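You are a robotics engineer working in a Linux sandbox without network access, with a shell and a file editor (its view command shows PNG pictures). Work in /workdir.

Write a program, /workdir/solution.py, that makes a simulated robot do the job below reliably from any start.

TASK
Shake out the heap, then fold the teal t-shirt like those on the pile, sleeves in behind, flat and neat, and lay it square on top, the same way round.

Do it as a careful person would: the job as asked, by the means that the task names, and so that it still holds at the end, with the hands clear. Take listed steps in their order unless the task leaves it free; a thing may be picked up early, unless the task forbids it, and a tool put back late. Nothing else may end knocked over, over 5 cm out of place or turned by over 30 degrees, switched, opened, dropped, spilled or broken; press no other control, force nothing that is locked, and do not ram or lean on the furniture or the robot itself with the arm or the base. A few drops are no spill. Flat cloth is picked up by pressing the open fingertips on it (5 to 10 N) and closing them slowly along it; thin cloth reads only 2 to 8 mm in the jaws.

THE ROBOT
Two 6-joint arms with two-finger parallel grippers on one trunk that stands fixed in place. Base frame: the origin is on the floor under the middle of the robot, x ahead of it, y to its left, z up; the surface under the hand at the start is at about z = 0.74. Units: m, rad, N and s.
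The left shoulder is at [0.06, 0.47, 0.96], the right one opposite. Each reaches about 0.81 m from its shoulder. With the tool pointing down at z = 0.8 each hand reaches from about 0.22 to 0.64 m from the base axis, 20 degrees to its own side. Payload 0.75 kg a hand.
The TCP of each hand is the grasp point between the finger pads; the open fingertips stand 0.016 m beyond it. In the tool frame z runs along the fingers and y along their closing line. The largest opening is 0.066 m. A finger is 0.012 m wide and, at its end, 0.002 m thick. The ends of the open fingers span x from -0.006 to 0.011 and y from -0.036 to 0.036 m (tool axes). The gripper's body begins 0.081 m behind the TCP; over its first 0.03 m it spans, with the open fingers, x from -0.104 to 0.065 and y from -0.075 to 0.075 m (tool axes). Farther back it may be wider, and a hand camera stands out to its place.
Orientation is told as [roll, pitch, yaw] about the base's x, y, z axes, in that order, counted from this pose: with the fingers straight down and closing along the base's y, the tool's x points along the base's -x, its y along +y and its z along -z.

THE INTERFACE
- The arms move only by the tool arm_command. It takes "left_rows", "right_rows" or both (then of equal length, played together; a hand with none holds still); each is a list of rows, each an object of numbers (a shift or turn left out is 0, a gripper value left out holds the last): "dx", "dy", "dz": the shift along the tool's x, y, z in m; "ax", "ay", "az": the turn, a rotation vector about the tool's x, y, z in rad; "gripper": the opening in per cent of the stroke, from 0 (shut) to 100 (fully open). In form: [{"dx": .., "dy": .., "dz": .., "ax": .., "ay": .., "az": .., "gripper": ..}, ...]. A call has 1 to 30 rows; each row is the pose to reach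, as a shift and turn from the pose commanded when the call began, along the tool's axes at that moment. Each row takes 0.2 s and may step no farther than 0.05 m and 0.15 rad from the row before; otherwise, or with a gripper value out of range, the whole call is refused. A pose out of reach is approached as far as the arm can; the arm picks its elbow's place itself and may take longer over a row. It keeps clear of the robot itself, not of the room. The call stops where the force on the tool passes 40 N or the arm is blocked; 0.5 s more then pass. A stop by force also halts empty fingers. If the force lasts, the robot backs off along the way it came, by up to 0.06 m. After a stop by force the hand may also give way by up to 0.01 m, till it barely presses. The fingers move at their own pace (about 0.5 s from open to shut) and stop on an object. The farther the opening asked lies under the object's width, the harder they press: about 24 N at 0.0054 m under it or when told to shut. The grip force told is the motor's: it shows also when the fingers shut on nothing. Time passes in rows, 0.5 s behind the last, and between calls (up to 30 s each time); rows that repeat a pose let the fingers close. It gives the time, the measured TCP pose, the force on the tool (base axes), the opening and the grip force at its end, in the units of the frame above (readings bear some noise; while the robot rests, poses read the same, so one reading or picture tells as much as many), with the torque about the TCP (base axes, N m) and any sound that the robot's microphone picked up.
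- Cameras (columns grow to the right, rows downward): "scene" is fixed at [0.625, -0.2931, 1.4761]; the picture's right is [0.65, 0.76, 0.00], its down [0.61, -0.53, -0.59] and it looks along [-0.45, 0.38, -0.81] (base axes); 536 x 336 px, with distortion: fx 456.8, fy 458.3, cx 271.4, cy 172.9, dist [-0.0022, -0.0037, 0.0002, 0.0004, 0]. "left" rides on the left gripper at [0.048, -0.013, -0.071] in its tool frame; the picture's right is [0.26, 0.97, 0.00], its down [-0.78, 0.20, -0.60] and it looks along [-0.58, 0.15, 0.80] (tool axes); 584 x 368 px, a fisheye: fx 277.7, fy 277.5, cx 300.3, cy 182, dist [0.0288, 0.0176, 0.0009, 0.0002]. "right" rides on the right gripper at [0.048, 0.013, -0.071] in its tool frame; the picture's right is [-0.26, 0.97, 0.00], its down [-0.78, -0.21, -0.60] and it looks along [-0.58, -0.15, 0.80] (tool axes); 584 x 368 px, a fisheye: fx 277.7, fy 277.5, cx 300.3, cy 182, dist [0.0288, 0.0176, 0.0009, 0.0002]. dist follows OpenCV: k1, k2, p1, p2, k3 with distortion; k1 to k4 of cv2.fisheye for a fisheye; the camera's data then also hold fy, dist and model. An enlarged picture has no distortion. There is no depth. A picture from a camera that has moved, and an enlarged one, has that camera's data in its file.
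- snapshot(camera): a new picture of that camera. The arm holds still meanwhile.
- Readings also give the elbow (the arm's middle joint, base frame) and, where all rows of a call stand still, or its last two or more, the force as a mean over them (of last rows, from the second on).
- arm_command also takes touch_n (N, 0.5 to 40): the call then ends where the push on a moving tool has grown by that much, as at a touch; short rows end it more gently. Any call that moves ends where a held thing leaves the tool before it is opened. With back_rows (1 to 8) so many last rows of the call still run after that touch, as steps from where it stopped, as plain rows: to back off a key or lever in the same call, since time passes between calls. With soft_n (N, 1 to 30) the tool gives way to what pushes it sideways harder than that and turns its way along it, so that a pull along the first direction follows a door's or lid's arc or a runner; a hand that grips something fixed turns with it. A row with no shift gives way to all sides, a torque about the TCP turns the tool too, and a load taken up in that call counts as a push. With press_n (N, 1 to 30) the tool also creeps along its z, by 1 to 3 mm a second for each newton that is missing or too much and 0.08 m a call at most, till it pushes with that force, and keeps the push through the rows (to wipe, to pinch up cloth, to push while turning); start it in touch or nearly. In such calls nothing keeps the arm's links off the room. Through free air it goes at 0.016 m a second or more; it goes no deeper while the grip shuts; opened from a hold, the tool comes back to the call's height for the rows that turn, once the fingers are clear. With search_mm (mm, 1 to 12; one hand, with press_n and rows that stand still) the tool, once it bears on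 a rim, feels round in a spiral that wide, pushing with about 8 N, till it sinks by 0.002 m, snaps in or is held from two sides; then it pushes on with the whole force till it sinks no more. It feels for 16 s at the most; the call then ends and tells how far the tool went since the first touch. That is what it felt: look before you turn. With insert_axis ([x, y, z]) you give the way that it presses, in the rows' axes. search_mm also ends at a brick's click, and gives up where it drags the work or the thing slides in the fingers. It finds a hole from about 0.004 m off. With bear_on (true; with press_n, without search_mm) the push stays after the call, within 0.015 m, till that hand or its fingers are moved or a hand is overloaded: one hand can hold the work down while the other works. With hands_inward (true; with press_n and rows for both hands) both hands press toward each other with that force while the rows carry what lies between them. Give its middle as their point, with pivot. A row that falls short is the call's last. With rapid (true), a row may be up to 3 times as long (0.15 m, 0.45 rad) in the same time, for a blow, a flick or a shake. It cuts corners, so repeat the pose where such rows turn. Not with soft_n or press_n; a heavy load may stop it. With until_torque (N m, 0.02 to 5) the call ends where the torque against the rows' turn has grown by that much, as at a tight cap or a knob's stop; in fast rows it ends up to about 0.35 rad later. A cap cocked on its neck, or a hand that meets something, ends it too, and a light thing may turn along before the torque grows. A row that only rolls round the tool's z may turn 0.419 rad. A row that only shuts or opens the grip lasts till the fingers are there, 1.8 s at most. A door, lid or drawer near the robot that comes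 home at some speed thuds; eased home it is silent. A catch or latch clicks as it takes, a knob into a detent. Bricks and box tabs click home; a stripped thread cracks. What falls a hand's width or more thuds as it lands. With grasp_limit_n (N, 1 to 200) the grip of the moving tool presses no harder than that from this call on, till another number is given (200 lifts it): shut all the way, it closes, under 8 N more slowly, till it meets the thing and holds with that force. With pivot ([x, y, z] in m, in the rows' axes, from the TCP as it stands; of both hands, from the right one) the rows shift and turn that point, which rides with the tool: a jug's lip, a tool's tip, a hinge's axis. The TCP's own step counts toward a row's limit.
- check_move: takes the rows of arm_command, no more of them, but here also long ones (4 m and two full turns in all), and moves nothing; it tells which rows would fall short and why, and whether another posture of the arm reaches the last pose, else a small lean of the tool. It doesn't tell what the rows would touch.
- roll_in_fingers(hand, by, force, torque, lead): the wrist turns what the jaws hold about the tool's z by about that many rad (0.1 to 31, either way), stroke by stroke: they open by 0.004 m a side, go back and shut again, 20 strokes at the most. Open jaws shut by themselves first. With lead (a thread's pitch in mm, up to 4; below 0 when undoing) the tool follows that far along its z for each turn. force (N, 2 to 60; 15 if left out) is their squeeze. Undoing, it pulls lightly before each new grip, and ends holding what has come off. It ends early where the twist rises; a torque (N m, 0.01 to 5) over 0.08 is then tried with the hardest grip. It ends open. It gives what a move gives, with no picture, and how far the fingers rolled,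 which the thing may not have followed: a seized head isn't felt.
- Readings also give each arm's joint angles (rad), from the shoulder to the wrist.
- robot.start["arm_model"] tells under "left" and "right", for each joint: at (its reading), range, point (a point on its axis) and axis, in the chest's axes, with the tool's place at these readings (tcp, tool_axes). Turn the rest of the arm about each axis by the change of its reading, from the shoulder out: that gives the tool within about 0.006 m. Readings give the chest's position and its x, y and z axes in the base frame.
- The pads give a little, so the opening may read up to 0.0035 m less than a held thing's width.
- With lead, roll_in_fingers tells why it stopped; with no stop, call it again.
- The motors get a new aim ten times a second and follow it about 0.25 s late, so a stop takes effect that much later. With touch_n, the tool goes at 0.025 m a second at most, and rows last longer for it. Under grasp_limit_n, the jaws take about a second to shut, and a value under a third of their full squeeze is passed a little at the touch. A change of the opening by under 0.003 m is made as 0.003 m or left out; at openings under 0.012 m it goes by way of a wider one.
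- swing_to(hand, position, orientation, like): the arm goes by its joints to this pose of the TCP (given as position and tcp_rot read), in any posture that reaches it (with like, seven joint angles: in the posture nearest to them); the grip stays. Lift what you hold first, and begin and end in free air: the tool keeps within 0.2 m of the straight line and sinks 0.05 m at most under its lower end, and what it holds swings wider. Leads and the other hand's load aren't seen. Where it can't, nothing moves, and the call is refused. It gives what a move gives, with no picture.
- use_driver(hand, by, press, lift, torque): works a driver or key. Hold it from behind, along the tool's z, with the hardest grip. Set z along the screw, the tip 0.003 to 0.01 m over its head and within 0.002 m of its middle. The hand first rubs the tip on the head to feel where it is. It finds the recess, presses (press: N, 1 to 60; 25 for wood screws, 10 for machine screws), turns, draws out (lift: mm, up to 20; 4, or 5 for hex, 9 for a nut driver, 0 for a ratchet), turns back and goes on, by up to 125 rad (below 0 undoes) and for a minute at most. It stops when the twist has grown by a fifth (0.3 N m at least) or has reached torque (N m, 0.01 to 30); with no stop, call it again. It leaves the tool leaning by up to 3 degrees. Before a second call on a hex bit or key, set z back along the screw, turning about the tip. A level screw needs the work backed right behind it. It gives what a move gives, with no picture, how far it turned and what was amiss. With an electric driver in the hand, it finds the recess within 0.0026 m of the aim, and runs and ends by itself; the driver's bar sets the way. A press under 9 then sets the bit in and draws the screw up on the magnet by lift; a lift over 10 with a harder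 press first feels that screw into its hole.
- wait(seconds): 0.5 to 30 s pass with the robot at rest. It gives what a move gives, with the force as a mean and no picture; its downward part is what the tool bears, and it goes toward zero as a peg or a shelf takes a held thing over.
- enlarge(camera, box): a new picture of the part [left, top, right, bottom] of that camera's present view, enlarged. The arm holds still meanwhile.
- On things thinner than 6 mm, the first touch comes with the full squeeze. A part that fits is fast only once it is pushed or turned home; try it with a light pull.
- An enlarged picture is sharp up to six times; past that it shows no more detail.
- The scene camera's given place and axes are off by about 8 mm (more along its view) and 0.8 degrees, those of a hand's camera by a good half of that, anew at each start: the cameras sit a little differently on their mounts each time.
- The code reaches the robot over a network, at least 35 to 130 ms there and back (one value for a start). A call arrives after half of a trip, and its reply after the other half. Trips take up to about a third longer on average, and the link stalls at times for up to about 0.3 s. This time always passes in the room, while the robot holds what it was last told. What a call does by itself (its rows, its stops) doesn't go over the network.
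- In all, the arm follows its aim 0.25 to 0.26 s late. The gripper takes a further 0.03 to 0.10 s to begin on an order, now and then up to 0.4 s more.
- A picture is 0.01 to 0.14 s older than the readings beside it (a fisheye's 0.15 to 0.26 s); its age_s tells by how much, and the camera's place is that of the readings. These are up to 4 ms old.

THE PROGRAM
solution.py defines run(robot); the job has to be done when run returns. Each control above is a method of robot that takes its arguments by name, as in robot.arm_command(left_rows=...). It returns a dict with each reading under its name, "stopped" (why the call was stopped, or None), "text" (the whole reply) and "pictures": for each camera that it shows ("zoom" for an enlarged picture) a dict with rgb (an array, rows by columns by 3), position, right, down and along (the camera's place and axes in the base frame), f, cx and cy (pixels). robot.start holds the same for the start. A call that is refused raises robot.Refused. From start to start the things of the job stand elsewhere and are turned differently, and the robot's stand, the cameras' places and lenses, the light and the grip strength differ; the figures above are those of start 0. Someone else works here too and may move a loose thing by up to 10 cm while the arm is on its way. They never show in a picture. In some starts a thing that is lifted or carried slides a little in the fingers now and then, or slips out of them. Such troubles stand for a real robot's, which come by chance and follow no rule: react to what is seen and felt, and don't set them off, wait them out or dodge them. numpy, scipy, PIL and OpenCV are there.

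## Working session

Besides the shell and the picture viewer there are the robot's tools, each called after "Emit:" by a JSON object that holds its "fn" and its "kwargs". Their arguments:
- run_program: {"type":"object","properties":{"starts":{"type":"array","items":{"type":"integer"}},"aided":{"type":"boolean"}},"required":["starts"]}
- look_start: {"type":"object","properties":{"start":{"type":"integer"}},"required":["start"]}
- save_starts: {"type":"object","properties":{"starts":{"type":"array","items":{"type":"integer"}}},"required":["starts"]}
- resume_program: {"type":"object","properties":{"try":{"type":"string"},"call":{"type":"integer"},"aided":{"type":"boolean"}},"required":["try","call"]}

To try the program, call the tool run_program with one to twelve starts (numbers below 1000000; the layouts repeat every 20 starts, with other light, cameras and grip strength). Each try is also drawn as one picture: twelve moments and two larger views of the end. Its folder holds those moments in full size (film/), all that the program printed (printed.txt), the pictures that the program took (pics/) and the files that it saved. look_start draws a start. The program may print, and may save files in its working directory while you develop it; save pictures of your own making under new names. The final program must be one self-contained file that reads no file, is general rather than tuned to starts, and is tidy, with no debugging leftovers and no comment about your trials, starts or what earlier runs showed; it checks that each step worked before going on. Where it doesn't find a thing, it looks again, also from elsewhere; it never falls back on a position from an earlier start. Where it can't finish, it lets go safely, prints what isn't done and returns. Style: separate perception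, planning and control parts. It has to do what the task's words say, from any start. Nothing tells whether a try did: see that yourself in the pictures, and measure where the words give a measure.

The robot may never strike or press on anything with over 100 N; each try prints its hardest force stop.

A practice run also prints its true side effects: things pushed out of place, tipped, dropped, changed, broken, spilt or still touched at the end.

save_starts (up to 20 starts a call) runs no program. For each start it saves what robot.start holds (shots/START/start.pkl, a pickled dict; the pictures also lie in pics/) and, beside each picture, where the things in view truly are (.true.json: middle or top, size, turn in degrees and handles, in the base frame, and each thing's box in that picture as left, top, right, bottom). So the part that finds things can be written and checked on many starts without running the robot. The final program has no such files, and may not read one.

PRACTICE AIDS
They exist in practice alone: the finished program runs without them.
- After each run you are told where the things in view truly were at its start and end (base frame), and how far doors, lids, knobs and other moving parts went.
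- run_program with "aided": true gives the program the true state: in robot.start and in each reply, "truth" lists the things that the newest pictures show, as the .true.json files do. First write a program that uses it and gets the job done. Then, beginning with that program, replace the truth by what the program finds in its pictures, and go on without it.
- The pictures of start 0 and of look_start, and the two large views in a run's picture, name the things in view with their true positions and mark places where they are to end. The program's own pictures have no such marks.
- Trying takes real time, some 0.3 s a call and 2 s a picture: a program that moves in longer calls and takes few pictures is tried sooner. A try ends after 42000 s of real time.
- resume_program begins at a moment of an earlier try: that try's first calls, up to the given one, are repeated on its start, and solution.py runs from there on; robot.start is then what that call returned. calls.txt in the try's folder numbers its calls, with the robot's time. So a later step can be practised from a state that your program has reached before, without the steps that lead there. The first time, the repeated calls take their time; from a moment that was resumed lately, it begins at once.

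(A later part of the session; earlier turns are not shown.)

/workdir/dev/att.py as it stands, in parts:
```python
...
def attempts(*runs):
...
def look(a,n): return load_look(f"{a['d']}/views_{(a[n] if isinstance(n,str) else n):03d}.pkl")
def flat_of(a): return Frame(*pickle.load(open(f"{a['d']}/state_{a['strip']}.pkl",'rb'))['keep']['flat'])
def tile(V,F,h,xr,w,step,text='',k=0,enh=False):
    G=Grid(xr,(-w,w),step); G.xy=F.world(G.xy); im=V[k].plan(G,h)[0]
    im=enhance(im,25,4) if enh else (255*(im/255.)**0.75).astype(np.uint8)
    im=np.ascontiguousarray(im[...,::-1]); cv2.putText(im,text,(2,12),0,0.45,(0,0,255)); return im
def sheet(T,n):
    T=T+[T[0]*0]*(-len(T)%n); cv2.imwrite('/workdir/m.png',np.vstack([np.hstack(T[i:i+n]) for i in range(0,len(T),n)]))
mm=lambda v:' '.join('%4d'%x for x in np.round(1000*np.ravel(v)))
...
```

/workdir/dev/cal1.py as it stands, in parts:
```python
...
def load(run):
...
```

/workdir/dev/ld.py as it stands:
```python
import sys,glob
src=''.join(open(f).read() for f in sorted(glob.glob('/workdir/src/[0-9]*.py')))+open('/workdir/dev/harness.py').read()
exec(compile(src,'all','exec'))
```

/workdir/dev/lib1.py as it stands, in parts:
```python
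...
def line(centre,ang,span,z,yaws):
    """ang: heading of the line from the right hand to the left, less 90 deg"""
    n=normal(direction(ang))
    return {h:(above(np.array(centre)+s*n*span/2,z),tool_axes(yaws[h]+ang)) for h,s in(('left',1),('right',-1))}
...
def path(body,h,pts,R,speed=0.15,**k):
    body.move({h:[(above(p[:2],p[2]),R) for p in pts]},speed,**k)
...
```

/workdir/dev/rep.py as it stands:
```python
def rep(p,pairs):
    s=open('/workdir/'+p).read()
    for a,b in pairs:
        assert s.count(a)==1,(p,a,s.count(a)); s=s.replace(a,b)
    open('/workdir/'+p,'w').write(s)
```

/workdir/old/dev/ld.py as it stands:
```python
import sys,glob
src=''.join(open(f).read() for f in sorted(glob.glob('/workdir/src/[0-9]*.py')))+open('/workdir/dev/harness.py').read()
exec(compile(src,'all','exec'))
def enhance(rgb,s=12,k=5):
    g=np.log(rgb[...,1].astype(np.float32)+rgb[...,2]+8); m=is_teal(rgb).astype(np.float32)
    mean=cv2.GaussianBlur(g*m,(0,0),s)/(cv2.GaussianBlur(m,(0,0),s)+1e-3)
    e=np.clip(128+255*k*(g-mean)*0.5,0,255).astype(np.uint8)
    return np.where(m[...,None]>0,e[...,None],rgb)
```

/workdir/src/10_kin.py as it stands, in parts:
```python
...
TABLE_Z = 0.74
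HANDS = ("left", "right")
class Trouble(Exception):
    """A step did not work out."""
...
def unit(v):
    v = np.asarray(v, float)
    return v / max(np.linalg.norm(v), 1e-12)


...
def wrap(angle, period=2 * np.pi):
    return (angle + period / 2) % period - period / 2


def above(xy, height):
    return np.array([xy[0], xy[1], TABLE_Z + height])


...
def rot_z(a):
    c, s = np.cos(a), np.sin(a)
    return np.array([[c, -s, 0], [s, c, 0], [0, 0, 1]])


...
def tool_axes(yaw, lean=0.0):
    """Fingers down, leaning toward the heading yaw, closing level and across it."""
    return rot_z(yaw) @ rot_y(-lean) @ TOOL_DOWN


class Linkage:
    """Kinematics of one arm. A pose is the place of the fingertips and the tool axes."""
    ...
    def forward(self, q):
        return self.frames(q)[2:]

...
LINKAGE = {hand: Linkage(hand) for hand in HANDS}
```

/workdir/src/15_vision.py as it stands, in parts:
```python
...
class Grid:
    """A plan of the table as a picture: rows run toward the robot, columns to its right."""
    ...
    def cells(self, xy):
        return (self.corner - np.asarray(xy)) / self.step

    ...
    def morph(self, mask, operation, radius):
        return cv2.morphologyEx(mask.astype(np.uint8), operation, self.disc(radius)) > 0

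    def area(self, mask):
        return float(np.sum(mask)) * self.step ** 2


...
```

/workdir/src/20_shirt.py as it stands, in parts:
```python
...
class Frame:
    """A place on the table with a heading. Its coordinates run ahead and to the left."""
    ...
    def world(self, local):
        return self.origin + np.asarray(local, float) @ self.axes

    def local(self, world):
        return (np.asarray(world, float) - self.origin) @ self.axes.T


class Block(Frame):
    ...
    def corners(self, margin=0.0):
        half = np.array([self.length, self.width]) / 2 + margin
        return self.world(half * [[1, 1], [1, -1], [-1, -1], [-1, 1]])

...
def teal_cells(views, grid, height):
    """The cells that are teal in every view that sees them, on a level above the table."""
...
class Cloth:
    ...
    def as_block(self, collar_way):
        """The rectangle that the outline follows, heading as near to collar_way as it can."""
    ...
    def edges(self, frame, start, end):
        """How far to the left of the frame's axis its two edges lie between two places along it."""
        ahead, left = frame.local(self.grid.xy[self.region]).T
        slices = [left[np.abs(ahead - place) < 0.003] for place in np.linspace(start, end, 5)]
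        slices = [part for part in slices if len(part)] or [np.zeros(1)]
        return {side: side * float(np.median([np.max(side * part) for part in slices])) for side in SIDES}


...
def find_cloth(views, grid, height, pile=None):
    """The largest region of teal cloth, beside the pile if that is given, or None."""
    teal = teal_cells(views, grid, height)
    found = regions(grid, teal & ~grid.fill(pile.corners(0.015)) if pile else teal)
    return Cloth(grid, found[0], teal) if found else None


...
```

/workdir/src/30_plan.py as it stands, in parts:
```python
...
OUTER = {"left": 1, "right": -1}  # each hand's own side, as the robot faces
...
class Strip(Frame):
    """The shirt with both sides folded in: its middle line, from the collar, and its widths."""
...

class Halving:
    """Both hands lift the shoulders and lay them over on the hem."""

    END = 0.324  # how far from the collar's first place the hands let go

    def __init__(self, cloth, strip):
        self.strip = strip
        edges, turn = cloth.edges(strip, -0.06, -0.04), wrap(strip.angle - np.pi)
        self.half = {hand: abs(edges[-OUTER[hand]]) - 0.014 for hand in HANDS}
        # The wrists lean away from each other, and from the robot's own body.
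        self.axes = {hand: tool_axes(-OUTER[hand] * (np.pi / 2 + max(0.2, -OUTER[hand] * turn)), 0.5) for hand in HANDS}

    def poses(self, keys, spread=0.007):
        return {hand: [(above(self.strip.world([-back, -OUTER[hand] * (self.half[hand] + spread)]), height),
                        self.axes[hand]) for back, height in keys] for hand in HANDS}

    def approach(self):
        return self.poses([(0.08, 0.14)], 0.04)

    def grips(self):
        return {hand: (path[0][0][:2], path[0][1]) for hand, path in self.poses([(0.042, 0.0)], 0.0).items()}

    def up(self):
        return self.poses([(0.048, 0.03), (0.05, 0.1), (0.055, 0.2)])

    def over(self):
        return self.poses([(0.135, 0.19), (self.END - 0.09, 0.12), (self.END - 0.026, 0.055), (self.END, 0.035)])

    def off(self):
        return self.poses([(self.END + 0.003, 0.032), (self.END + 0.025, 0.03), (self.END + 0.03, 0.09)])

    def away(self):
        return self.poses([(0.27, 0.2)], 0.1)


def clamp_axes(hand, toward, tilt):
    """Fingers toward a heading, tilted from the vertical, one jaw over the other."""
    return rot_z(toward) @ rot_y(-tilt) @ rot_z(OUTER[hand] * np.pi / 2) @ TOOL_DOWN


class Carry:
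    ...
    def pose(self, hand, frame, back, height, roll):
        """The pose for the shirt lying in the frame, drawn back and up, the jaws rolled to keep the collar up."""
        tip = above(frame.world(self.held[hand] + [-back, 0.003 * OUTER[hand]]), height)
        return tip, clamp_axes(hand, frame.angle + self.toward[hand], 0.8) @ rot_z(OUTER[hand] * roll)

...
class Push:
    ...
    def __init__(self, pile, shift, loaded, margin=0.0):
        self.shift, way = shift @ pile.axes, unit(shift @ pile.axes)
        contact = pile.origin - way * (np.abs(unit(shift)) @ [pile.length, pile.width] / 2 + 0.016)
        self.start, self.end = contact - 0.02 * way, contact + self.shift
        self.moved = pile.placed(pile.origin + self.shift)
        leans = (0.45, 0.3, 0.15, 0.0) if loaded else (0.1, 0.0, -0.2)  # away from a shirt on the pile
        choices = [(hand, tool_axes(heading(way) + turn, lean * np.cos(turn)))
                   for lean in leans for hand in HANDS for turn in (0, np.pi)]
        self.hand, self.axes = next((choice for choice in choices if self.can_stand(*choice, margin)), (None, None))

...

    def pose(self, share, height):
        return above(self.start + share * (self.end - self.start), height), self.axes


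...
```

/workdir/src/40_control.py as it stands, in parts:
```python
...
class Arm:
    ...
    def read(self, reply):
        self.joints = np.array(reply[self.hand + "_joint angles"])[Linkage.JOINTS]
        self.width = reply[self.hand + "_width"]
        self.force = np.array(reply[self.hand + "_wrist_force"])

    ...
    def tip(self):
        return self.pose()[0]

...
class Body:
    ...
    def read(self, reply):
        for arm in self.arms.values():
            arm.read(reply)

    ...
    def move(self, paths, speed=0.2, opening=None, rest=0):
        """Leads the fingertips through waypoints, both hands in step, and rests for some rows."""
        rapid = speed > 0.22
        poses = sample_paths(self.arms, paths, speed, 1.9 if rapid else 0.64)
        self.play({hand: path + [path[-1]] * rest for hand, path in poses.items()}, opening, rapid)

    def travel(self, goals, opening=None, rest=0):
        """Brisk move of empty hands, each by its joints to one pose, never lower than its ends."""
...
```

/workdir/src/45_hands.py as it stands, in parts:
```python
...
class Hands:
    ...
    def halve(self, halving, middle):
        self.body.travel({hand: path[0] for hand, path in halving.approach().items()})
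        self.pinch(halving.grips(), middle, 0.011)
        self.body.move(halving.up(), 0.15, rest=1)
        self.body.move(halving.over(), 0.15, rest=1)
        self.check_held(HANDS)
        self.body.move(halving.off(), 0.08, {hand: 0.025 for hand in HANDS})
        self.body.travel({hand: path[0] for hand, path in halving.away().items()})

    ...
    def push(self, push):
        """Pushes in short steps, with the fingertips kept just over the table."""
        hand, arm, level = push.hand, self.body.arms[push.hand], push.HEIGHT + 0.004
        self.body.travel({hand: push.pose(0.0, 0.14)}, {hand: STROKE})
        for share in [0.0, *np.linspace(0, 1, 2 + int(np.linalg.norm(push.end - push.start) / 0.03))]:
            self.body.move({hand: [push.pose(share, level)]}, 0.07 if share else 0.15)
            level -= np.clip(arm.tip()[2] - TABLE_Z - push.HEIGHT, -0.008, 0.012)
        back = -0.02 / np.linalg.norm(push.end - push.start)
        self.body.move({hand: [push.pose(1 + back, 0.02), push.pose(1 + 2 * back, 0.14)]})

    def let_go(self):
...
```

View /workdir/m.png

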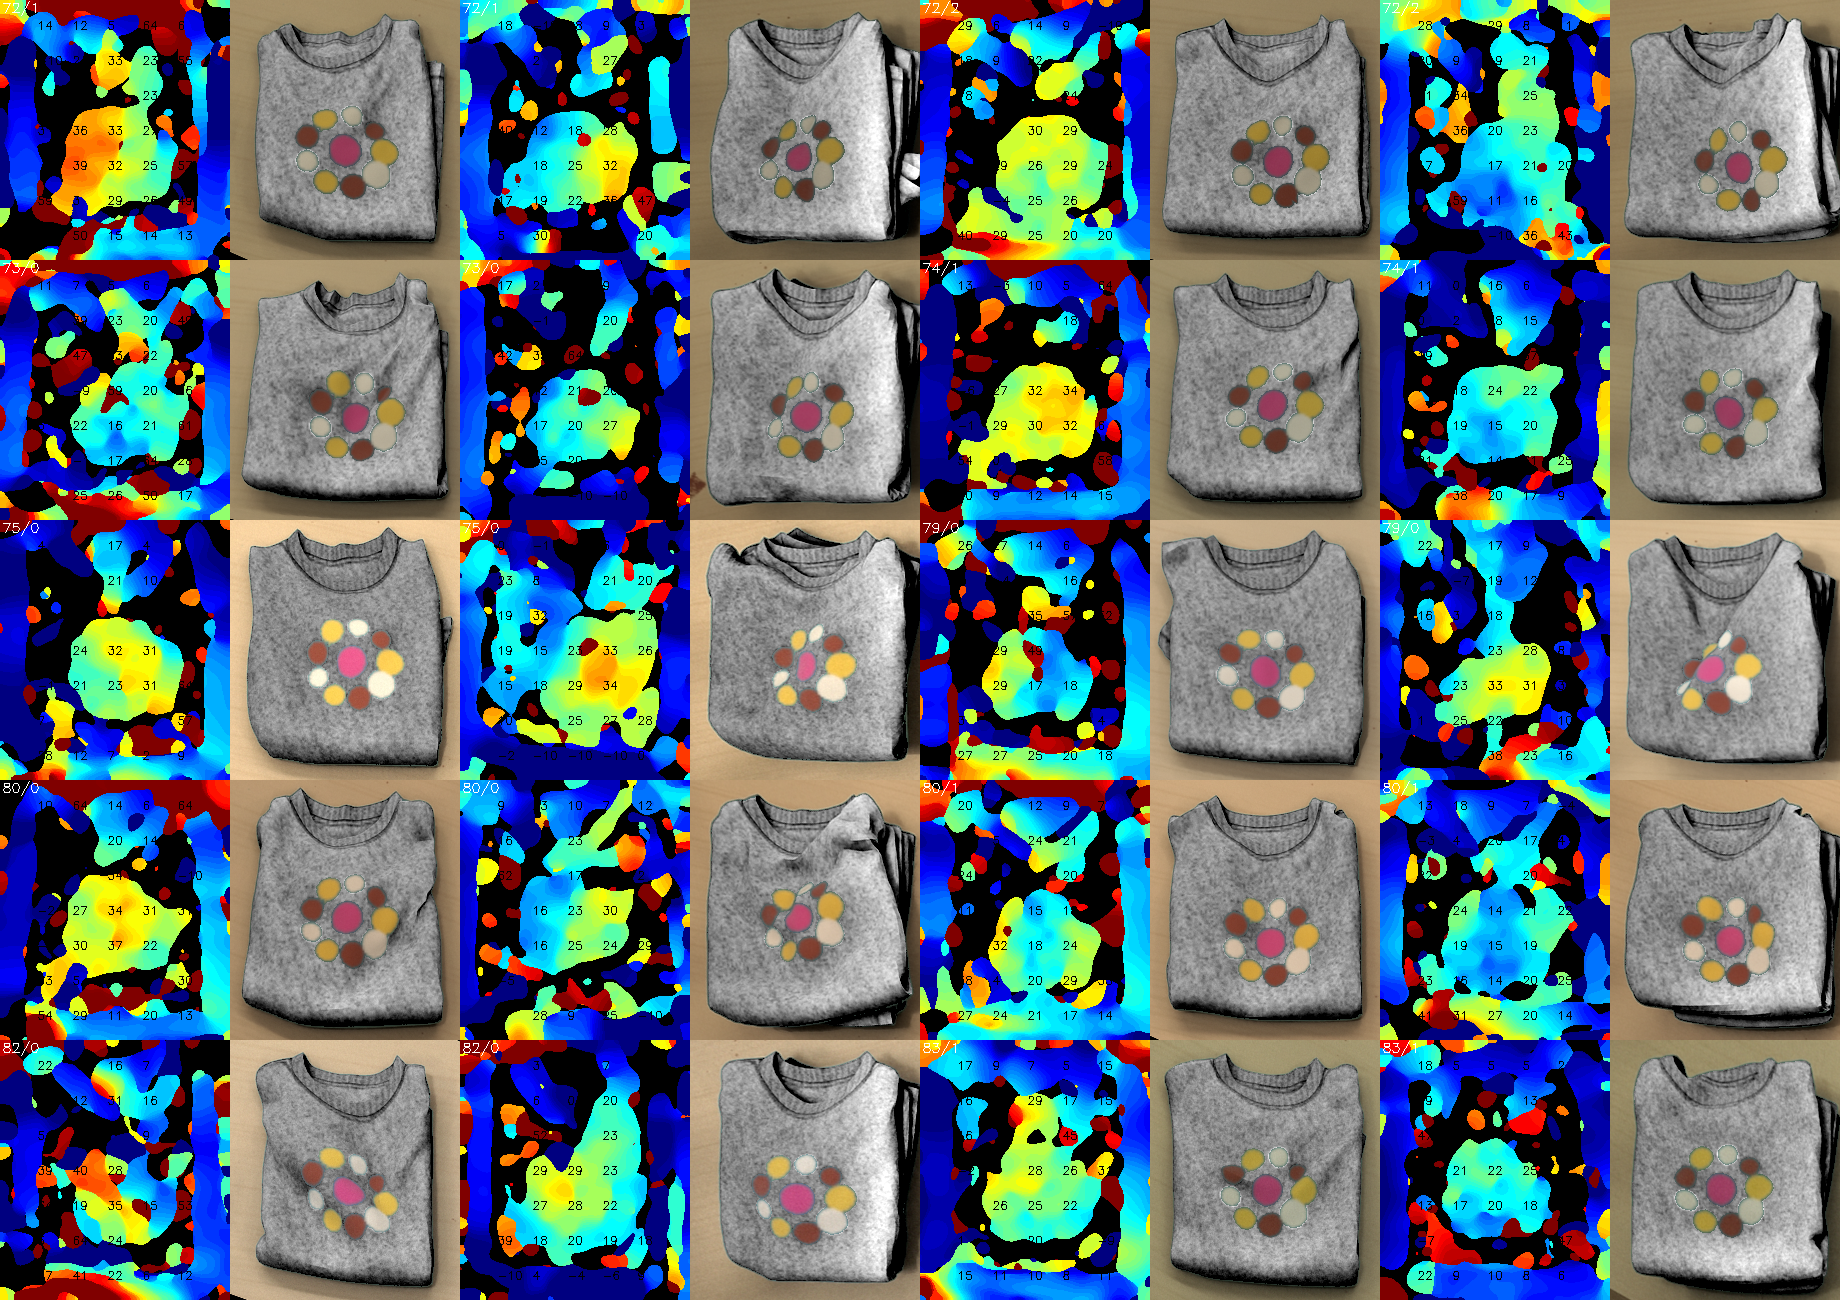

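```bash
cd /workdir && for s in 79; do awk '/# CLAMP/{f=1} f{print} /# PACKET/{if(f&&c++>0) exit}' runs/056_start$s/log.txt | cut -c1-230 | head -42; done; grep -E "# (CLAMP|clamped)" runs/056_start{72,73,74,75,76,77,80,82,83}/log.txt | sed 's/runs.056_start//; s/.log.txt//' | paste - - | cut -c1-170
```

```text
  # CLAMP [-1.3, 1.179, 0.158] [[0.048, 0.058], [0.048, -0.058]] True
280 arm_command t=398.8 real=1 rapid=True | l n=7 [0.5384, 0.0416, 0.8437] F=[0.5, -0.4, 0.4] w=0.0551 | r n=7 [0.5794, -0.1547, 0.847] F=[0.2, 0.0, 0.1] w=0.0548 
281 arm_command t=400.1 real=4  | l n=3 [0.5393, 0.0381, 0.771] F=[-1.7, 0.5, 5.3] w=0.0548 | r n=3 [0.5834, -0.1526, 0.7711] F=[-5.5, -3.7, 5.7] w=0.0548 
282 arm_command t=401.1 real=10  | l n=2 [0.5566, 0.011, 0.7715] F=[-3.9, 3.5, 1.3] w=0.0551 | r n=2 [0.5874, -0.1171, 0.7712] F=[-4.4, -2.4, 1.1] w=0.0548 
283 arm_command t=403.0 real=20  | l n=6 [0.5573, 0.012, 0.7608] F=[-4.4, 3.6, 2.2] w=0.007 | r n=6 [0.5924, -0.1177, 0.7586] F=[-3.8, -1.8, 4.5] w=0.0067 
  # clamped True [0.007, 0.0067]
284 arm_command t=405.6 real=47  | l n=10 [0.4601, -0.0, 0.9771] F=[1.5, -0.5, -0.9] w=0.0065 | r n=10 [0.4971, -0.139, 0.9766] F=[2.2, 2.2, -1.0] w=0.0062 
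285 arm_command t=408.8 real=49  | l n=13 [0.3511, 0.2756, 0.9723] F=[2.1, -1.8, -0.3] w=0.0065 | r n=13 [0.3616, 0.1292, 0.9807] F=[-1.8, -2.8, -0.5] w=0.0062 
286 arm_command t=412.1 real=58  | l n=13 [0.4805, 0.2713, 0.8124] F=[-2.7, -1.0, 0.6] w=0.0062 | r n=13 [0.4969, 0.1306, 0.8209] F=[0.0, 1.2, 1.0] w=0.0062 
287 arm_command t=414.3 real=18  | l n=8 [0.4596, 0.3525, 0.8793] F=[2.6, 0.4, -1.6] w=0.0354 | r n=8 [0.4654, 0.055, 0.8852] F=[3.0, 3.8, -1.1] w=0.0351 
288 arm_command t=416.4 real=1 rapid=True | l n=7 [0.4838, 0.2567, 0.8604] F=[-2.9, 1.3, 0.4] w=0.0254 | r n=7 [0.3008, -0.456, 1.1379] F=[1.8, -0.2, 0.9] w=0.0351 
289 arm_command t=417.4 real=5  | l n=2 [0.4843, 0.2561, 0.8062] F=[0.6, -1.4, 1.8] w=0.0254 
290 arm_command t=419.0 real=16  | l n=5 [0.4858, 0.2054, 0.8049] F=[-0.1, -0.3, 1.5] w=0.0254 
291 arm_command t=420.6 real=16  | l n=5 [0.4874, 0.1523, 0.8077] F=[0.1, 0.8, 3.8] w=0.0251 
292 arm_command t=422.5 real=23  | l n=5 [0.4558, 0.1512, 0.8087] F=[-1.0, 0.8, 6.1] w=0.0251 
293 arm_command t=424.1 real=19  | l n=5 [0.4532, 0.2052, 0.8069] F=[0.6, -0.2, 1.2] w=0.0254 
294 arm_command t=425.7 real=20  | l n=5 [0.4519, 0.2571, 0.8062] F=[0.4, -0.7, 2.4] w=0.0254 
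295 arm_command t=427.4 real=20  | l n=5 [0.418, 0.2569, 0.8067] F=[0.8, -0.9, 2.5] w=0.0254 
296 arm_command t=429.2 real=27  | l n=5 [0.4199, 0.2044, 0.8086] F=[-1.4, 0.7, 9.4] w=0.0251 
297 arm_command t=430.8 real=24  | l n=5 [0.4209, 0.1517, 0.8106] F=[-1.1, 1.9, 9.5] w=0.0251 
298 arm_command t=432.5 real=25  | l n=5 [0.3881, 0.1505, 0.8093] F=[-1.8, 0.5, 6.6] w=0.0254 
299 arm_command t=434.1 real=20  | l n=5 [0.388, 0.2035, 0.8088] F=[0.7, 0.1, 6.4] w=0.0254 
300 arm_command t=435.7 real=17  | l n=5 [0.385, 0.2551, 0.8069] F=[-0.6, 0.0, 3.1] w=0.0254 
301 arm_command t=436.7 real=11  | l n=2 [0.3865, 0.2568, 0.858] F=[-0.2, -0.3, -1.7] w=0.0254 
302 arm_command t=439.2 real=2 rapid=True | l n=9 [0.291, 0.2076, 1.4015] F=[-0.3, 0.1, -3.4] w=0.0653 | r n=9 [0.2577, -0.2082, 1.3868] F=[-1.5, -1.6, -2.3] w=0.0659 
303 snapshot t=439.2 real=1 camera=left 
304 snapshot t=439.2 real=1 camera=right 
305 enlarge t=439.2 real=1 camera=left box=[202, 211, 360, 358] 3.14 times; it has an f, cx and cy of its own
306 enlarge t=439.2 real=1 camera=right box=[221, 54, 361, 155] 3.82 times; it has an f, cx and cy of its own
  # LOOK 306 area 0.0395 pile [0.447, 0.204, 1.187, 0.212, 0.174, 0.038] truth [None, None, None] [] rss 218
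  # PACKET [0.446, 0.195, 3.574, 0.22, 0.191] fill 0.943 out 0.005 print 0.002 collar [0.608, 0.008] crease 2.0 wmax 0.198 overhang 0.019
  # PUSH left [0.295, 0.006, -0.955] [0.306, 0.201] [0.352, 0.202] [0.026, 0.001]
307 arm_command t=442.1 real=1 rapid=True | l n=7 [0.3085, 0.1977, 0.9023] F=[0.0, -0.5, 0.6] w=0.0653 
308 arm_command t=443.9 real=1  | l n=5 [0.3041, 0.1946, 0.7706] F=[0.4, -0.1, 1.0] w=0.0653 
309 arm_command t=444.8 real=0  | l n=1 [0.3041, 0.1946, 0.7648] F=[0.3, -0.4, 1.0] w=0.0653 
310 arm_command t=445.9 real=4  | l n=2 [0.3286, 0.1947, 0.7649] F=[-1.0, 1.4, 1.3] w=0.0653 
311 arm_command t=446.9 real=10  | l n=2 [0.3498, 0.1944, 0.7651] F=[-2.3, 1.4, 0.6] w=0.0653 
312 arm_command t=448.4 real=10  | l n=4 [0.3167, 0.1987, 0.9009] F=[0.2, 0.0, -1.7] w=0.0653 
313 arm_command t=450.8 real=1 rapid=True | l n=9 [0.2882, 0.208, 1.4017] F=[-0.6, -0.2, -2.0] w=0.0653 | r n=9 [0.258, -0.2081, 1.3874] F=[-1.0, -1.7, -4.3] w=0.0659 
314 snapshot t=450.8 real=1 camera=left 
315 snapshot t=450.8 real=1 camera=right 
316 enlarge t=450.8 real=1 camera=left box=[193, 210, 350, 357] 3.15 times; it has an f, cx and cy of its own
72:  # CLAMP [-1.3, 1.3, 0.155] [[0.047, 0.048], [0.047, -0.05]] True	72:  # clamped True [0.0063, 0.007]
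72:  # CLAMP [-1.3, 1.287, 0.149] [[0.044, 0.052], [0.044, -0.055]] True	72:  # clamped True [0.0088, 0.007]
73:  # CLAMP [-1.3, 1.3, 0.154] [[0.046, 0.052], [0.046, -0.053]] True	73:  # clamped True [0.0084, 0.008]
74:  # CLAMP [-1.3, 1.056, 0.155] [[0.046, 0.051], [0.046, -0.052]] True	74:  # clamped True [0.0092, 0.0088]
74:  # CLAMP [-1.3, 1.06, 0.157] [[0.048, 0.05], [0.048, -0.053]] True	74:  # clamped True [0.008, 0.006]
75:  # CLAMP [-1.3, 1.3, 0.162] [[0.05, 0.058], [0.05, -0.055]] True	75:  # clamped False [0.0039, 0.0049]
75:  # CLAMP [-1.3, 1.3, 0.148] [[0.036, 0.057], [0.036, -0.054]] True	75:  # clamped False [0.0049, 0.0036]
75:  # CLAMP [-1.3, 1.3, 0.14] [[0.027, 0.056], [0.027, -0.057]] True	75:  # clamped True [0.0047, 0.0083]
76:  # CLAMP [-1.3, 1.3, 0.155] [[0.046, 0.046], [0.046, -0.045]] True	76:  # clamped True [0.0058, 0.0065]
77:  # CLAMP [-1.3, 1.3, 0.154] [[0.046, 0.055], [0.046, -0.056]] True	77:  # clamped True [0.0078, 0.0067]
80:  # CLAMP [-1.403, 0.947, 0.166] [[0.052, 0.055], [0.052, -0.051]] True	80:  # clamped False [0.005, 0.0042]
80:  # CLAMP [-1.466, 0.884, 0.152] [[0.039, 0.051], [0.039, -0.05]] True	80:  # clamped True [0.0062, 0.0062]
80:  # CLAMP [-1.479, 0.871, 0.152] [[0.045, 0.055], [0.045, -0.055]] True	80:  # clamped True [0.0073, 0.0062]
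82:  # CLAMP [-1.3, 1.3, 0.16] [[0.049, 0.042], [0.049, -0.042]] True	82:  # clamped True [0.0059, 0.0084]
83:  # CLAMP [-1.617, 0.85, 0.16] [[0.049, 0.054], [0.049, -0.054]] True	83:  # clamped True [0.008, 0.006]
```

```bash
cd /workdir && cat >> dev/att.py <<'E'
def calls(d):
    out={}; f=open(d+'/log.pkl','rb')
    while True:
        try: x=pickle.load(f); out[x[0]]=x
        except EOFError: return out
def tips(a,n,C):
    S=pickle.load(open(f"{a['d']}/state_{a['strip']}.pkl",'rb'))['arms']
    return {h:LINKAGE[h].forward(np.array(C[n][3][h+'_joint angles'])[Linkage.JOINTS]+S[h]['offsets']) for h in HANDS}
E
cat > dev/q.py <<'E'
exec(open('/workdir/dev/att.py').read())
print('name | clamp L R (packet frame) | landed L R (pile frame), z | diff of hands ahead, apart | right z-axis in pile frame')
for a in attempts('056'):
    if 'final' not in a: continue
    C=calls(a['d']); V,c,p,t,x=look(a,'last_packet'); pk=c.as_block(np.array([1.,0.2])); n=a['last_packet']+1
    while C[n][3]['left_position'][2]<0.93: n+=1
    A=tips(a,n-1,C); B=tips(a,n+2,C); a0=np.array([pk.local(A[h][0][:2]) for h in HANDS]); b0=np.array([p.local(B[h][0][:2]) for h in HANDS])
    print(a['name'],'|',mm(a0),'|',mm(b0),mm([B[h][0][2]-0.782 for h in HANDS]),'|',mm((b0[1]-b0[0])-(a0[1]-a0[0])),'|',*[(rot_z(-p.angle)@B[h][1][:,2]).round(2) for h in HANDS])
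E
python3 dev/q.py
```

```text
name | clamp L R (packet frame) | landed L R (pile frame), z | diff of hands ahead, apart | right z-axis in pile frame
72/1 |   59   48   60  -59 |   49   56   53  -55   23   28 |    3   -4 | [ 0.21 -0.69 -0.69] [ 0.28  0.78 -0.56]
72/2 |   52   46   52  -57 |   43   53   42  -59   20   22 |    0   -8 | [ 0.19 -0.69 -0.69] [ 0.3   0.77 -0.56]
73/0 |   57   47   57  -54 |   47   55   46  -56   23   26 |   -2   -9 | [ 0.2  -0.69 -0.69] [ 0.22  0.8  -0.56]
74/0 |   47   41   54  -51 |   42   49   40  -51   22   25 |   -9   -8 | [ 0.19 -0.69 -0.69] [ 0.47  0.7  -0.54]
74/1 |   60   48   60  -65 |   51   56   59  -63   22   22 |    8   -5 | [ 0.2  -0.69 -0.7 ] [ 0.48  0.7  -0.53]
75/0 |   38   54   41  -66 |   28   65   38  -60   30   30 |    7   -5 | [ 0.21 -0.69 -0.69] [ 0.22  0.74 -0.64]
76/0 |   54   39   56  -46 |   49   46   47  -46   21   28 |   -5   -8 | [ 0.2  -0.7  -0.69] [ 0.15  0.83 -0.54]
77/2 |   52   54   55  -57 |   43   59   47  -57   22   26 |    0   -5 | [ 0.2  -0.69 -0.69] [ 0.23  0.74 -0.63]
78/1 |   62   62   62  -76 |   52   64   56  -83   22   22 |    4   -9 | [-0.03 -0.72 -0.7 ] [ 0.61  0.53 -0.58]
78/3 |   61   61   61  -81 |   50   67   51  -84   21   14 |    1   -9 | [-0.07 -0.72 -0.69] [ 0.65  0.52 -0.55]
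79/0 |   57   56   60  -64 |   49   61   53  -63   26   29 |    2   -4 | [ 0.2  -0.69 -0.69] [ 0.33  0.69 -0.65]
80/0 |   49   46   50  -58 |   40   52   44  -58   29   33 |    3   -6 | [ 0.08 -0.72 -0.69] [ 0.56  0.58 -0.59]
80/1 |   56   52   59  -63 |   48   58   51  -64   30   30 |    0   -8 | [ 0.08 -0.72 -0.69] [ 0.6   0.58 -0.56]
81/0 |   50   49   49  -66 |   40   50   46  -66   21   20 |    8   -1 | [ 0.17 -0.7  -0.69] [ 0.4   0.59 -0.7 ]
81/1 |   54   47   59  -61 |   47   55   53  -60   21   22 |    0   -7 | [ 0.2  -0.7  -0.69] [ 0.43  0.69 -0.57]
81/3 |   59   38   55  -49 |   47   44   48  -49   23   23 |    5   -6 | [ 0.2  -0.69 -0.69] [ 0.39  0.66 -0.64]
82/0 |   59   38   56  -44 |   50   45   50  -46   25   22 |    3   -9 | [ 0.2  -0.69 -0.7 ] [ 0.21  0.76 -0.61]
83/1 |   57   46   58  -57 |   49   53   50  -59   22   18 |    0   -9 | [-0.03 -0.72 -0.69] [ 0.57  0.54 -0.62]
```

```bash
cd /workdir && grep -B2 -h "TROUBLE" runs/056_start*/log.txt | grep -v '^--' | cut -c1-420; grep -B4 -A8 "STOP=" runs/056_start81/log.txt | grep -v touch | grep -B6 -A6 -i "force" | cut -c1-300 | head -30
```

```text
136 arm_command t=201.7 real=10 rapid=True | l n=4 [0.413, 0.0997, 1.2551] F=[-2.3, 0.8, -3.0] w=0.0021 | r n=4 [0.4377, -0.2166, 1.2581] F=[-3.2, 0.0, -4.2] w=0.0021 
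137 arm_command t=205.2 real=30 rapid=True | l n=13 [0.6237, 0.1268, 0.7961] F=[-4.2, 2.0, -0.1] w=0.0018 | r n=13 [0.651, -0.1695, 0.7913] F=[2.3, 2.0, 0.0] w=0.0021 left hand out of reach, approached as far as the arm can: row 13 (row 13: joint 2 at its end (1 is at the shoulder); short by 0.011 m and 0.017 rad)
  # TROUBLE <run_path>.Trouble: an arm was stopped on its way
338 arm_command t=500.5 real=14 rapid=True | r n=9 [0.4173, -0.1207, 1.3929] F=[0.2, 0.2, -2.3] w=0.0004 
339 arm_command t=503.2 real=12 rapid=True | r n=8 [0.414, -0.1147, 1.398] F=[-1.8, -1.7, -5.2] w=0.0004 
  # TROUBLE <run_path>.Trouble: the cloth is not in the fingers
  # pinched [([0.59, 0.122, 0.744], [-0.2, 0.2, 3.7], 0.0015), ([0.356, -0.049, 0.742], [-1.3, -1.5, 8.4], 0.0051)]
325 arm_command t=470.1 real=20 rapid=True STOP=stopped in row 3 (left hand): the held thing left the tool; the commanded pose is now the measured one | l n=9 [0.5448, 0.1066, 0.8934] F=[2.0, -1.9, 1.5] w=0.0 | r n=9 [0.3871, -0.0772, 0.8893] F=[-1.0, -1.2, -0.2] w=0.0027 stopped in row 3 (left hand): the held thing left the tool; the commanded pose is now the measured one
  # TROUBLE <run_path>.Trouble: an arm was stopped on its way
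380 arm_command t=576.2 real=10 rapid=True | r n=9 [0.4092, -0.1122, 1.4097] F=[1.6, 1.5, 1.7] w=0.0005 
381 arm_command t=578.9 real=2 rapid=True | r n=8 [0.4099, -0.1079, 1.406] F=[-2.1, -1.6, -2.7] w=0.0005 
  # TROUBLE <run_path>.Trouble: the cloth is not in the fingers
  # pinched [([0.603, 0.12, 0.747], [-1.5, 1.4, 9.1], 0.0071), ([0.395, 0.026, 0.741], [-2.6, -4.9, 7.6], 0.0049)]
793 arm_command t=1150.2 real=16 rapid=True STOP=stopped in row 3 (right hand): the held thing left the tool; the commanded pose is now the measured one | l n=9 [0.5465, 0.12, 0.9163] F=[-4.8, 3.2, -0.3] w=0.0066 | r n=9 [0.4021, -0.0411, 0.9186] F=[-1.6, -1.2, -0.5] w=0.0 stopped in row 3 (right hand): the held thing left the tool; the commanded pose is now the measured one
  # TROUBLE <run_path>.Trouble: an arm was stopped on its way
942 arm_command t=1380.1 real=9 rapid=True | l n=8 [0.3979, 0.0588, 1.2102] F=[-2.9, 2.4, -3.9] w=0.0019 | r n=8 [0.4497, -0.2012, 1.2167] F=[-2.5, -1.9, -2.5] w=0.0031 
943 arm_command t=1383.8 real=18 rapid=True STOP=stopped in row 13 (left hand): the held thing left the tool; the commanded pose is now the measured one | l n=13 [0.3047, 0.0553, 0.8137] F=[-0.6, 0.1, 0.2] w=0.0005 | r n=13 [0.3536, -0.1899, 0.8035] F=[-1.2, -0.8, 0.3] w=0.0031 stopped in row 13 (left hand): the held thing left the tool; the commanded pose is now the measured one
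  # TROUBLE <run_path>.Trouble: an arm was stopped on its way
312 arm_command t=430.8 real=11  | l n=1 [0.2949, 0.164, 0.7688] F=[-10.2, 8.3, 39.8] w=0.0661 
313 arm_command t=431.9 real=12  STOP=stopped in row 3 (left hand): the force on the tool passed its limit at 46 N (the readings are from after the stop); the commanded pose is now the measured one | l n=3 [0.3012, 0.1605, 0.7706] F=[1.2, -1.4, 7.2] w=0.0655 stops so far: 1, the hardest at 46 N ; stopped in row 3 (left hand): the force on the tool passed its limit at 46 N (the readings are from after the stop); the c
  # TROUBLE <run_path>.Trouble: an arm was stopped on its way
324 arm_command t=453.1 real=8  | r n=3 [0.6379, -0.1679, 0.7632] F=[-5.5, -2.4, 7.2] w=0.0501 
325 arm_command t=455.3 real=15 grasp_limit_n=25 | r n=1 [0.6382, -0.1642, 0.7631] F=[-2.0, 0.1, 5.2] w=0.0 
  # TROUBLE <run_path>.Trouble: the cloth could not be pinched
121 snapshot t=187.2 real=1 camera=left 
--
  # PUSH left [0.29, 0.057, -0.955] [0.293, 0.156] [0.352, 0.167] [0.039, 0.008]
310 arm_command t=428.3 real=1 rapid=True | l n=6 [0.2894, 0.16, 0.8948] F=[0.0, -0.2, 1.0] w=0.0655 
311 arm_command t=429.9 real=8  | l n=5 [0.2931, 0.1641, 0.772] F=[-2.1, 1.2, 13.5] w=0.0661 
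312 arm_command t=430.8 real=11  | l n=1 [0.2949, 0.164, 0.7688] F=[-10.2, 8.3, 39.8] w=0.0661 
313 arm_command t=431.9 real=12  STOP=stopped in row 3 (left hand): the force on the tool passed its limit at 46 N (the readings are from after the stop); the commanded pose is now the measured one | l n=3 [0.3012, 0.1605, 0.7706] F=[1.2, -1.4, 7.2] w=0.0655 stops so far: 1, the hardest at 46 N ; st
  # TROUBLE <run_path>.Trouble: an arm was stopped on its way
314 arm_command t=433.5 real=16  | l n=1 [0.299, 0.1628, 0.7707] F=[-1.1, 1.3, 8.4] w=0.0388 | r n=1 [0.2635, -0.2144, 1.378] F=[0.1, 1.0, 2.9] w=0.0399 stops so far: 1, the hardest at 46 N
315 arm_command t=434.8 real=13  | l n=3 [0.2932, 0.1627, 0.8469] F=[0.1, 0.4, -1.4] w=0.0385 | r n=3 [0.2579, -0.2171, 1.4538] F=[-0.2, 1.1, -1.0] w=0.0399 stops so far: 1, the hardest at 46 N
316 arm_command t=437.2 real=2 rapid=True | l n=9 [0.2709, 0.2089, 1.4069] F=[-0.7, -0.5, -2.8] w=0.0655 | r n=9 [0.2543, -0.213, 1.3806] F=[0.5, -0.7, 1.4] w=0.0658 stops so far: 1, the hardest at 46 N
317 snapshot t=437.2 real=1 camera=left 
318 snapshot t=437.2 real=1 camera=right 
```

```bash
cd /workdir && cat > dev/q.py <<'E'
exec(open('/workdir/dev/att.py').read())
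print('name | strip len, origin x | corners L R | fold, collar end, length | pinch | up z L R | print areas table, pile')
def parea(V,c,h):
    out=[]
    for v in V:
        t=teal_cells([v],c.grid,h); m=c.grid.morph(~t&(c.depth>0.012),cv2.MORPH_OPEN,0.002); out.append(c.grid.area(m))
    return np.array(out)
for a in attempts('053','056'):
    if 'packet' not in a: continue
    V,c,p,t,x=look(a,'strip'); F=flat_of(a); st=Strip(c,F); R_=Frame(st.origin,st.angle+np.pi); L=R_.local(c.outline)
    K=[L[np.argmax(np.where(L[:,0]<0.09,L@[-0.35,s],-1))] for s in (1,-1)]
    W=x['wide']; G=Grid((p.origin[0]-0.15,p.origin[0]+0.15),(p.origin[1]-0.15,p.origin[1]+0.15),0.001); pc=find_cloth(W,G,p.height); p0=parea(W,pc,p.height)
    V,c,p,t,x=look(a,'packet'); pk=c.as_block(R_.axes[0]); o=R_.local(pk.origin)[0]; p1=parea(V,c,0.025); p2=[]
    if 'final' in a: V,c,p,t,x=look(a,'final'); p2=parea(V,c,x['height'])
    C=calls(a['d']); n=a['strip']+1
    while 'grasp_limit_n' not in C[n][2]: n+=1
    while C[n][3]['left_position'][2]<0.9: n+=1
    A=tips(a,n,C)
    print(a['name'],'|',mm([st.length,st.origin[0]]),'|',mm(K),'|',mm([o-pk.length/2,o+pk.length/2,pk.length]),'|',mm([10*q[2] for q in a['pinch']]),'|',mm([A[h][0][2]-0.74 for h in HANDS]),'|',mm(p0*100),'|',mm(p1*100),'|',mm(np.array(p2)*100))
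E
python3 dev/q.py
```

```text
name | strip len, origin x | corners L R | fold, collar end, length | pinch | up z L R | print areas table, pile
60/0 |  424  283 |   39   92   18  -76 |  155  384  229 |   30   18 |  202  200 |  580  617 |  458  458 |  481  516
61/0 |  422  262 |   42   94   17  -82 |  163  376  212 |   28   20 |  201  201 |  621  685 |  473  500 |  499  502
64/0 |  428  259 |   33   95   28  -91 |  167  392  225 |   29   29 |  201  197 |  558  626 |  461  493 |  497  547
65/0 |  427  241 |   36   85   18  -73 |  163  379  216 |   23   21 |  201  200 |  571  582 |  437  476 |  479  440
67/0 |  412  261 |   45   95   20  -91 |  161  378  216 |   20   18 |  201  200 |  585  611 |  470  493 |  493  481
68/0 |  430  243 |   32   87   23  -76 |  167  388  221 |   32   64 |  203  203 |  557  587 |  439  447 |  506  522
69/0 |  427  252 |   43   91   17  -79 |  163  386  223 |   28   20 |  202  201 |  602  682 |  470  493 |  484  489
70/0 |  423  251 |   37   84   17  -74 |  168  390  222 |   35   23 |  201  198 |  580  685 |  437  445 |  487  556
71/0 |  429  267 |   47   90   24  -85 |  164  377  213 |   24   19 |  201  199 |  571  551 |  476  416 |  473  447
72/0 |  429  246 |   55   86   20  -75 |  147  361  214 |   14   42 |  198  198 |  528  609 |  425  369 | 
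72/1 |  428  259 |   42   85   17  -73 |  165  382  217 |   66   21 |  204  202 |  528  607 |  437  505 |  435  390
72/2 |  440  243 |   46   90   17  -80 |  161  372  211 |   21   53 |  201  198 |  531  607 |  467  483 |  458  434
73/0 |  428  259 |   48   95   23  -88 |  160  376  217 |   24   28 |  203  200 |  551  592 |  459  473 |  456  416
74/0 |  429  261 |   44   83   14  -78 |  162  379  217 |   20   56 |  200  202 |  566  581 |  456  479 |  476  471
74/1 |  423  286 |   46   93   15  -85 |  167  386  219 |   24   44 |  199  198 |  569  576 |  488  462 |  490  461
75/0 |  420  291 |   44   94   18  -83 |  165  389  225 |   23   29 |  205  201 |  631  603 |  504  497 |  477  426
76/0 |  420  254 |   40   89   18  -80 |  163  381  218 |   29   29 |  202  199 |  630  629 |  458  457 |  513  498
77/0 |  408  242 |   28   87   26  -84 |  162  380  219 |   50   39 |  198  200 |  576  651 |  449  466 | 
77/1 |  424  238 |   39   92   17  -81 |  158  373  215 |   29   51 |  201  202 |  576  652 |  466  474 | 
77/2 |  428  242 |   49   94   20  -86 |  169  385  216 |   53   48 |  200  198 |  576  647 |  455  462 |  485  481
78/0 |  420  268 |   54   95   22  -74 |  157  366  209 |   19   37 |  199  199 |  608  634 |  500  466 | 
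78/1 |  431  258 |   73   96   19  -83 |  159  382  222 |   20   53 |  200  199 |  607  635 |  471  480 |  481  492
78/2 |  421  250 |   44   88   16  -76 |  161  373  212 |   29   41 |  201  199 |  605  636 |  476  505 | 
78/3 |  429  269 |   65  100   24  -89 |  160  382  222 |   19   43 |  200  202 |  606  632 |  490  500 |  513  529
79/0 |  431  258 |   45   93   20  -80 |  157  377  220 |   27   19 |  202  202 |  569  629 |  437  469 |  426  343
80/0 |  413  283 |   47   85   17  -82 |  166  393  227 |   25   34 |  203  202 |  573  624 |  470  504 |  446  421
80/1 |  423  266 |   43   92   30  -80 |  164  378  214 |   31   17 |  200  201 |  572  624 |  462  483 |  489  507
81/0 |  411  294 |   31   87   24  -82 |  160  399  239 |   35   21 |  200  201 |  582  603 |  449  431 |  488  544
81/1 |  430  255 |   46   90   19  -77 |  163  384  221 |   21   24 |  203  201 |  582  610 |  435  478 |  486  510
81/2 |  423  257 |   39   88   22  -79 |  167  365  198 |   21   24 |  200  201 |  580  608 |  446  480 | 
81/3 |  415  258 |   42   82   14  -83 |  160  379  219 |   28   24 |  204  201 |  582  610 |  478  476 |  496  508
82/0 |  425  249 |   31   91   19  -83 |  161  383  222 |   59   24 |  199  201 |  570  600 |  394  435 |  501  516
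83/0 |  424  267 |   54   93   23  -82 |  160  382  222 |   19   32 |  203  202 |  617  555 |  471  417 | 
83/1 |  425  277 |   45  100   20  -85 |  162  385  222 |   21   37 |  201  200 |  619  551 |  447  450 |  495  481
```

```bash
cd /workdir && python3 - <<'E'
exec(open('/workdir/dev/rep.py').read())
s=open('src/30_plan.py').read()
a=s.index('class Halving:'); b=s.index('def clamp_axes')
s=s[:a]+'''class Halving:
    """Both hands pinch the shoulders with the sleeves that lie on them, and lay them over on the hem."""

    GRIP, END = 0.042, 0.324  # how far from the collar's first place the hands take hold, at the least, and let go
    DRIFT = 0.006  # how far the shoulders slide to the robot's left as they are let go

    def __init__(self, cloth, strip):
        self.strip, self.held = strip, {}
        outline, turn = strip.local(cloth.outline), wrap(strip.angle - np.pi)
        for hand in HANDS:
            side = -OUTER[hand]
            corner = outline[np.argmax(outline @ [0.6, side])]
            back = float(np.clip(0.012 - corner[0], self.GRIP, 0.075))
            self.held[hand] = back, cloth.edges(strip, -back - 0.018, -back + 0.002)[side] - 0.014 * side
        self.shift = self.DRIFT - np.mean([left for _, left in self.held.values()])
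        # The wrists lean away from each other, and from the robot's own body.
        self.axes = {hand: tool_axes(-OUTER[hand] * (np.pi / 2 + max(0.2, -OUTER[hand] * turn)), 0.5) for hand in HANDS}

    def pose(self, hand, back, height, swing, spread):
        """The pose for the shoulders so far from the collar's first place, so high and turned over by swing."""
        farther, left = self.held[hand][0] - self.GRIP, self.held[hand][1] - OUTER[hand] * spread
        point = self.strip.world([-back - farther * np.cos(swing), left + self.shift * swing / np.pi])
        return above(point, height - farther * np.sin(swing)), self.axes[hand]

    def poses(self, keys, spread=0.007):
        return {hand: [self.pose(hand, *key, spread) for key in keys] for hand in HANDS}

    def approach(self):
        return {hand: self.pose(hand, 0.08, 0.14, 0.0, 0.04) for hand in HANDS}

    def grips(self):
        return {hand: (self.strip.world([-back, left]), self.axes[hand]) for hand, (back, left) in self.held.items()}

    def up(self):
        return self.poses([(0.048, 0.03, 0.0), (0.05, 0.1, 0.6), (0.055, 0.2, 1.15)])

    def over(self):
        return self.poses([(0.135, 0.19, 1.5), (self.END - 0.09, 0.12, 2.1), (self.END - 0.026, 0.055, 2.7),
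                           (self.END, 0.035, np.pi)])

    def off(self):
        """The opening fingers comb the collar forward, both to the same line."""
        paths = self.poses([(self.END + 0.003, 0.032, np.pi)])
        for hand, (back, _) in self.held.items():
            paths[hand] += [self.pose(hand, self.END + back - self.GRIP + run, height, np.pi, 0.007)
                            for run, height in ((0.025, 0.03), (0.03, 0.09))]
        return paths

    def away(self):
        return {hand: self.pose(hand, 0.27, 0.2, 0.0, 0.1) for hand in HANDS}


'''+s[b:]
open('src/30_plan.py','w').write(s)
rep('src/30_plan.py',[
('[-back, 0.003 * OUTER[hand]]','[-back, 0.005 * OUTER[hand]]'),
('''        self.start, self.end = contact - 0.02 * way, contact + self.shift
''','''        self.start, self.end = contact - 0.02 * way, contact + self.shift
        self.length = float(np.linalg.norm(self.end - self.start))
'''),
('''    def pose(self, share, height):
        return above(self.start + share * (self.end - self.start), height), self.axes
''','''    def pose(self, run, height):
        return above(self.start + run * unit(self.shift), height), self.axes
''')])
rep('src/45_hands.py',[
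('self.body.travel({hand: path[0] for hand, path in halving.approach().items()})','self.body.travel(halving.approach())'),
('self.body.travel({hand: path[0] for hand, path in halving.away().items()})','self.body.travel(halving.away())'),
('''        for share in [0.0, *np.linspace(0, 1, 2 + int(np.linalg.norm(push.end - push.start) / 0.03))]:
            self.body.move({hand: [push.pose(share, level)]}, 0.07 if share else 0.15)
            level -= np.clip(arm.tip()[2] - TABLE_Z - push.HEIGHT, -0.008, 0.012)
        back = -0.02 / np.linalg.norm(push.end - push.start)
        self.body.move({hand: [push.pose(1 + back, 0.02), push.pose(1 + 2 * back, 0.14)]})
''','''        for start in (0.0, -0.015, -0.03):
            self.body.move({hand: [push.pose(start, height) for height in (0.08, level)]}, 0.15)
            if arm.force[2] < self.PRESS:
                break
            self.body.move({hand: [push.pose(start, 0.08)]}, 0.15)
        else:
            raise Trouble("the fingers do not get down beside the pile")
        for run in np.linspace(start, push.length, 2 + int((push.length - start) / 0.03)):
            level -= np.clip(arm.tip()[2] - TABLE_Z - push.HEIGHT, -0.008, 0.012 * (arm.force[2] < self.PRESS))
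            self.body.move({hand: [push.pose(run, level)]}, 0.07)
        self.body.move({hand: [push.pose(push.length - 0.02, 0.02), push.pose(push.length - 0.04, 0.14)]})
''')])
E
grep -A3 -h "# PUSH" runs/056_start*/log.txt | awk '/# PUSH/{k=0;next} {k++} k==2' | grep -o 'F=\[[^]]*\]' | tr -d 'F=[]' | awk -F, '{printf "%s ", $3} END{print ""}'
cat > dev/q.py <<'E'
exec(open('/workdir/dev/att.py').read())
a=[a for a in attempts('056') if a['name']=='81/0'][0]; T=[]
for n in a['piles']:
    V,c,p,t,x=look(a,n)
    for k in (0,1):
        im=tile(V,p,0.01,(-0.19,0.17),0.16,0.001,str(n),k); G=Grid((-0.19,0.17),(-0.16,0.16),0.001)
        cv2.polylines(im,[np.round(G.cells(p.local(p.corners()))[:,::-1]).astype(np.int32)],True,(0,255,255),1); T.append(im)
sheet(T,4)
E
python3 dev/q.py
```

```text
 1.1  0.3  0.8  1.3  0.4  0.5  1.1  1.6  0.8  1.1  0.6  0.3  0.8  0.5  1.0  0.6  0.8  1.0  0.9  0.7  0.1  0.7  0.8  1.7  -0.5  1.2  1.5  0.2  0.9  0.5  1.6  1.0  0.0  0.3  0.0  2.0  0.3  1.1  1.3  13.5  1.1  0.6  0.7  0.9  2.0  1.3  0.6  1.4  1.4  1.5  1.4  0.7  0.6  0.6 
```

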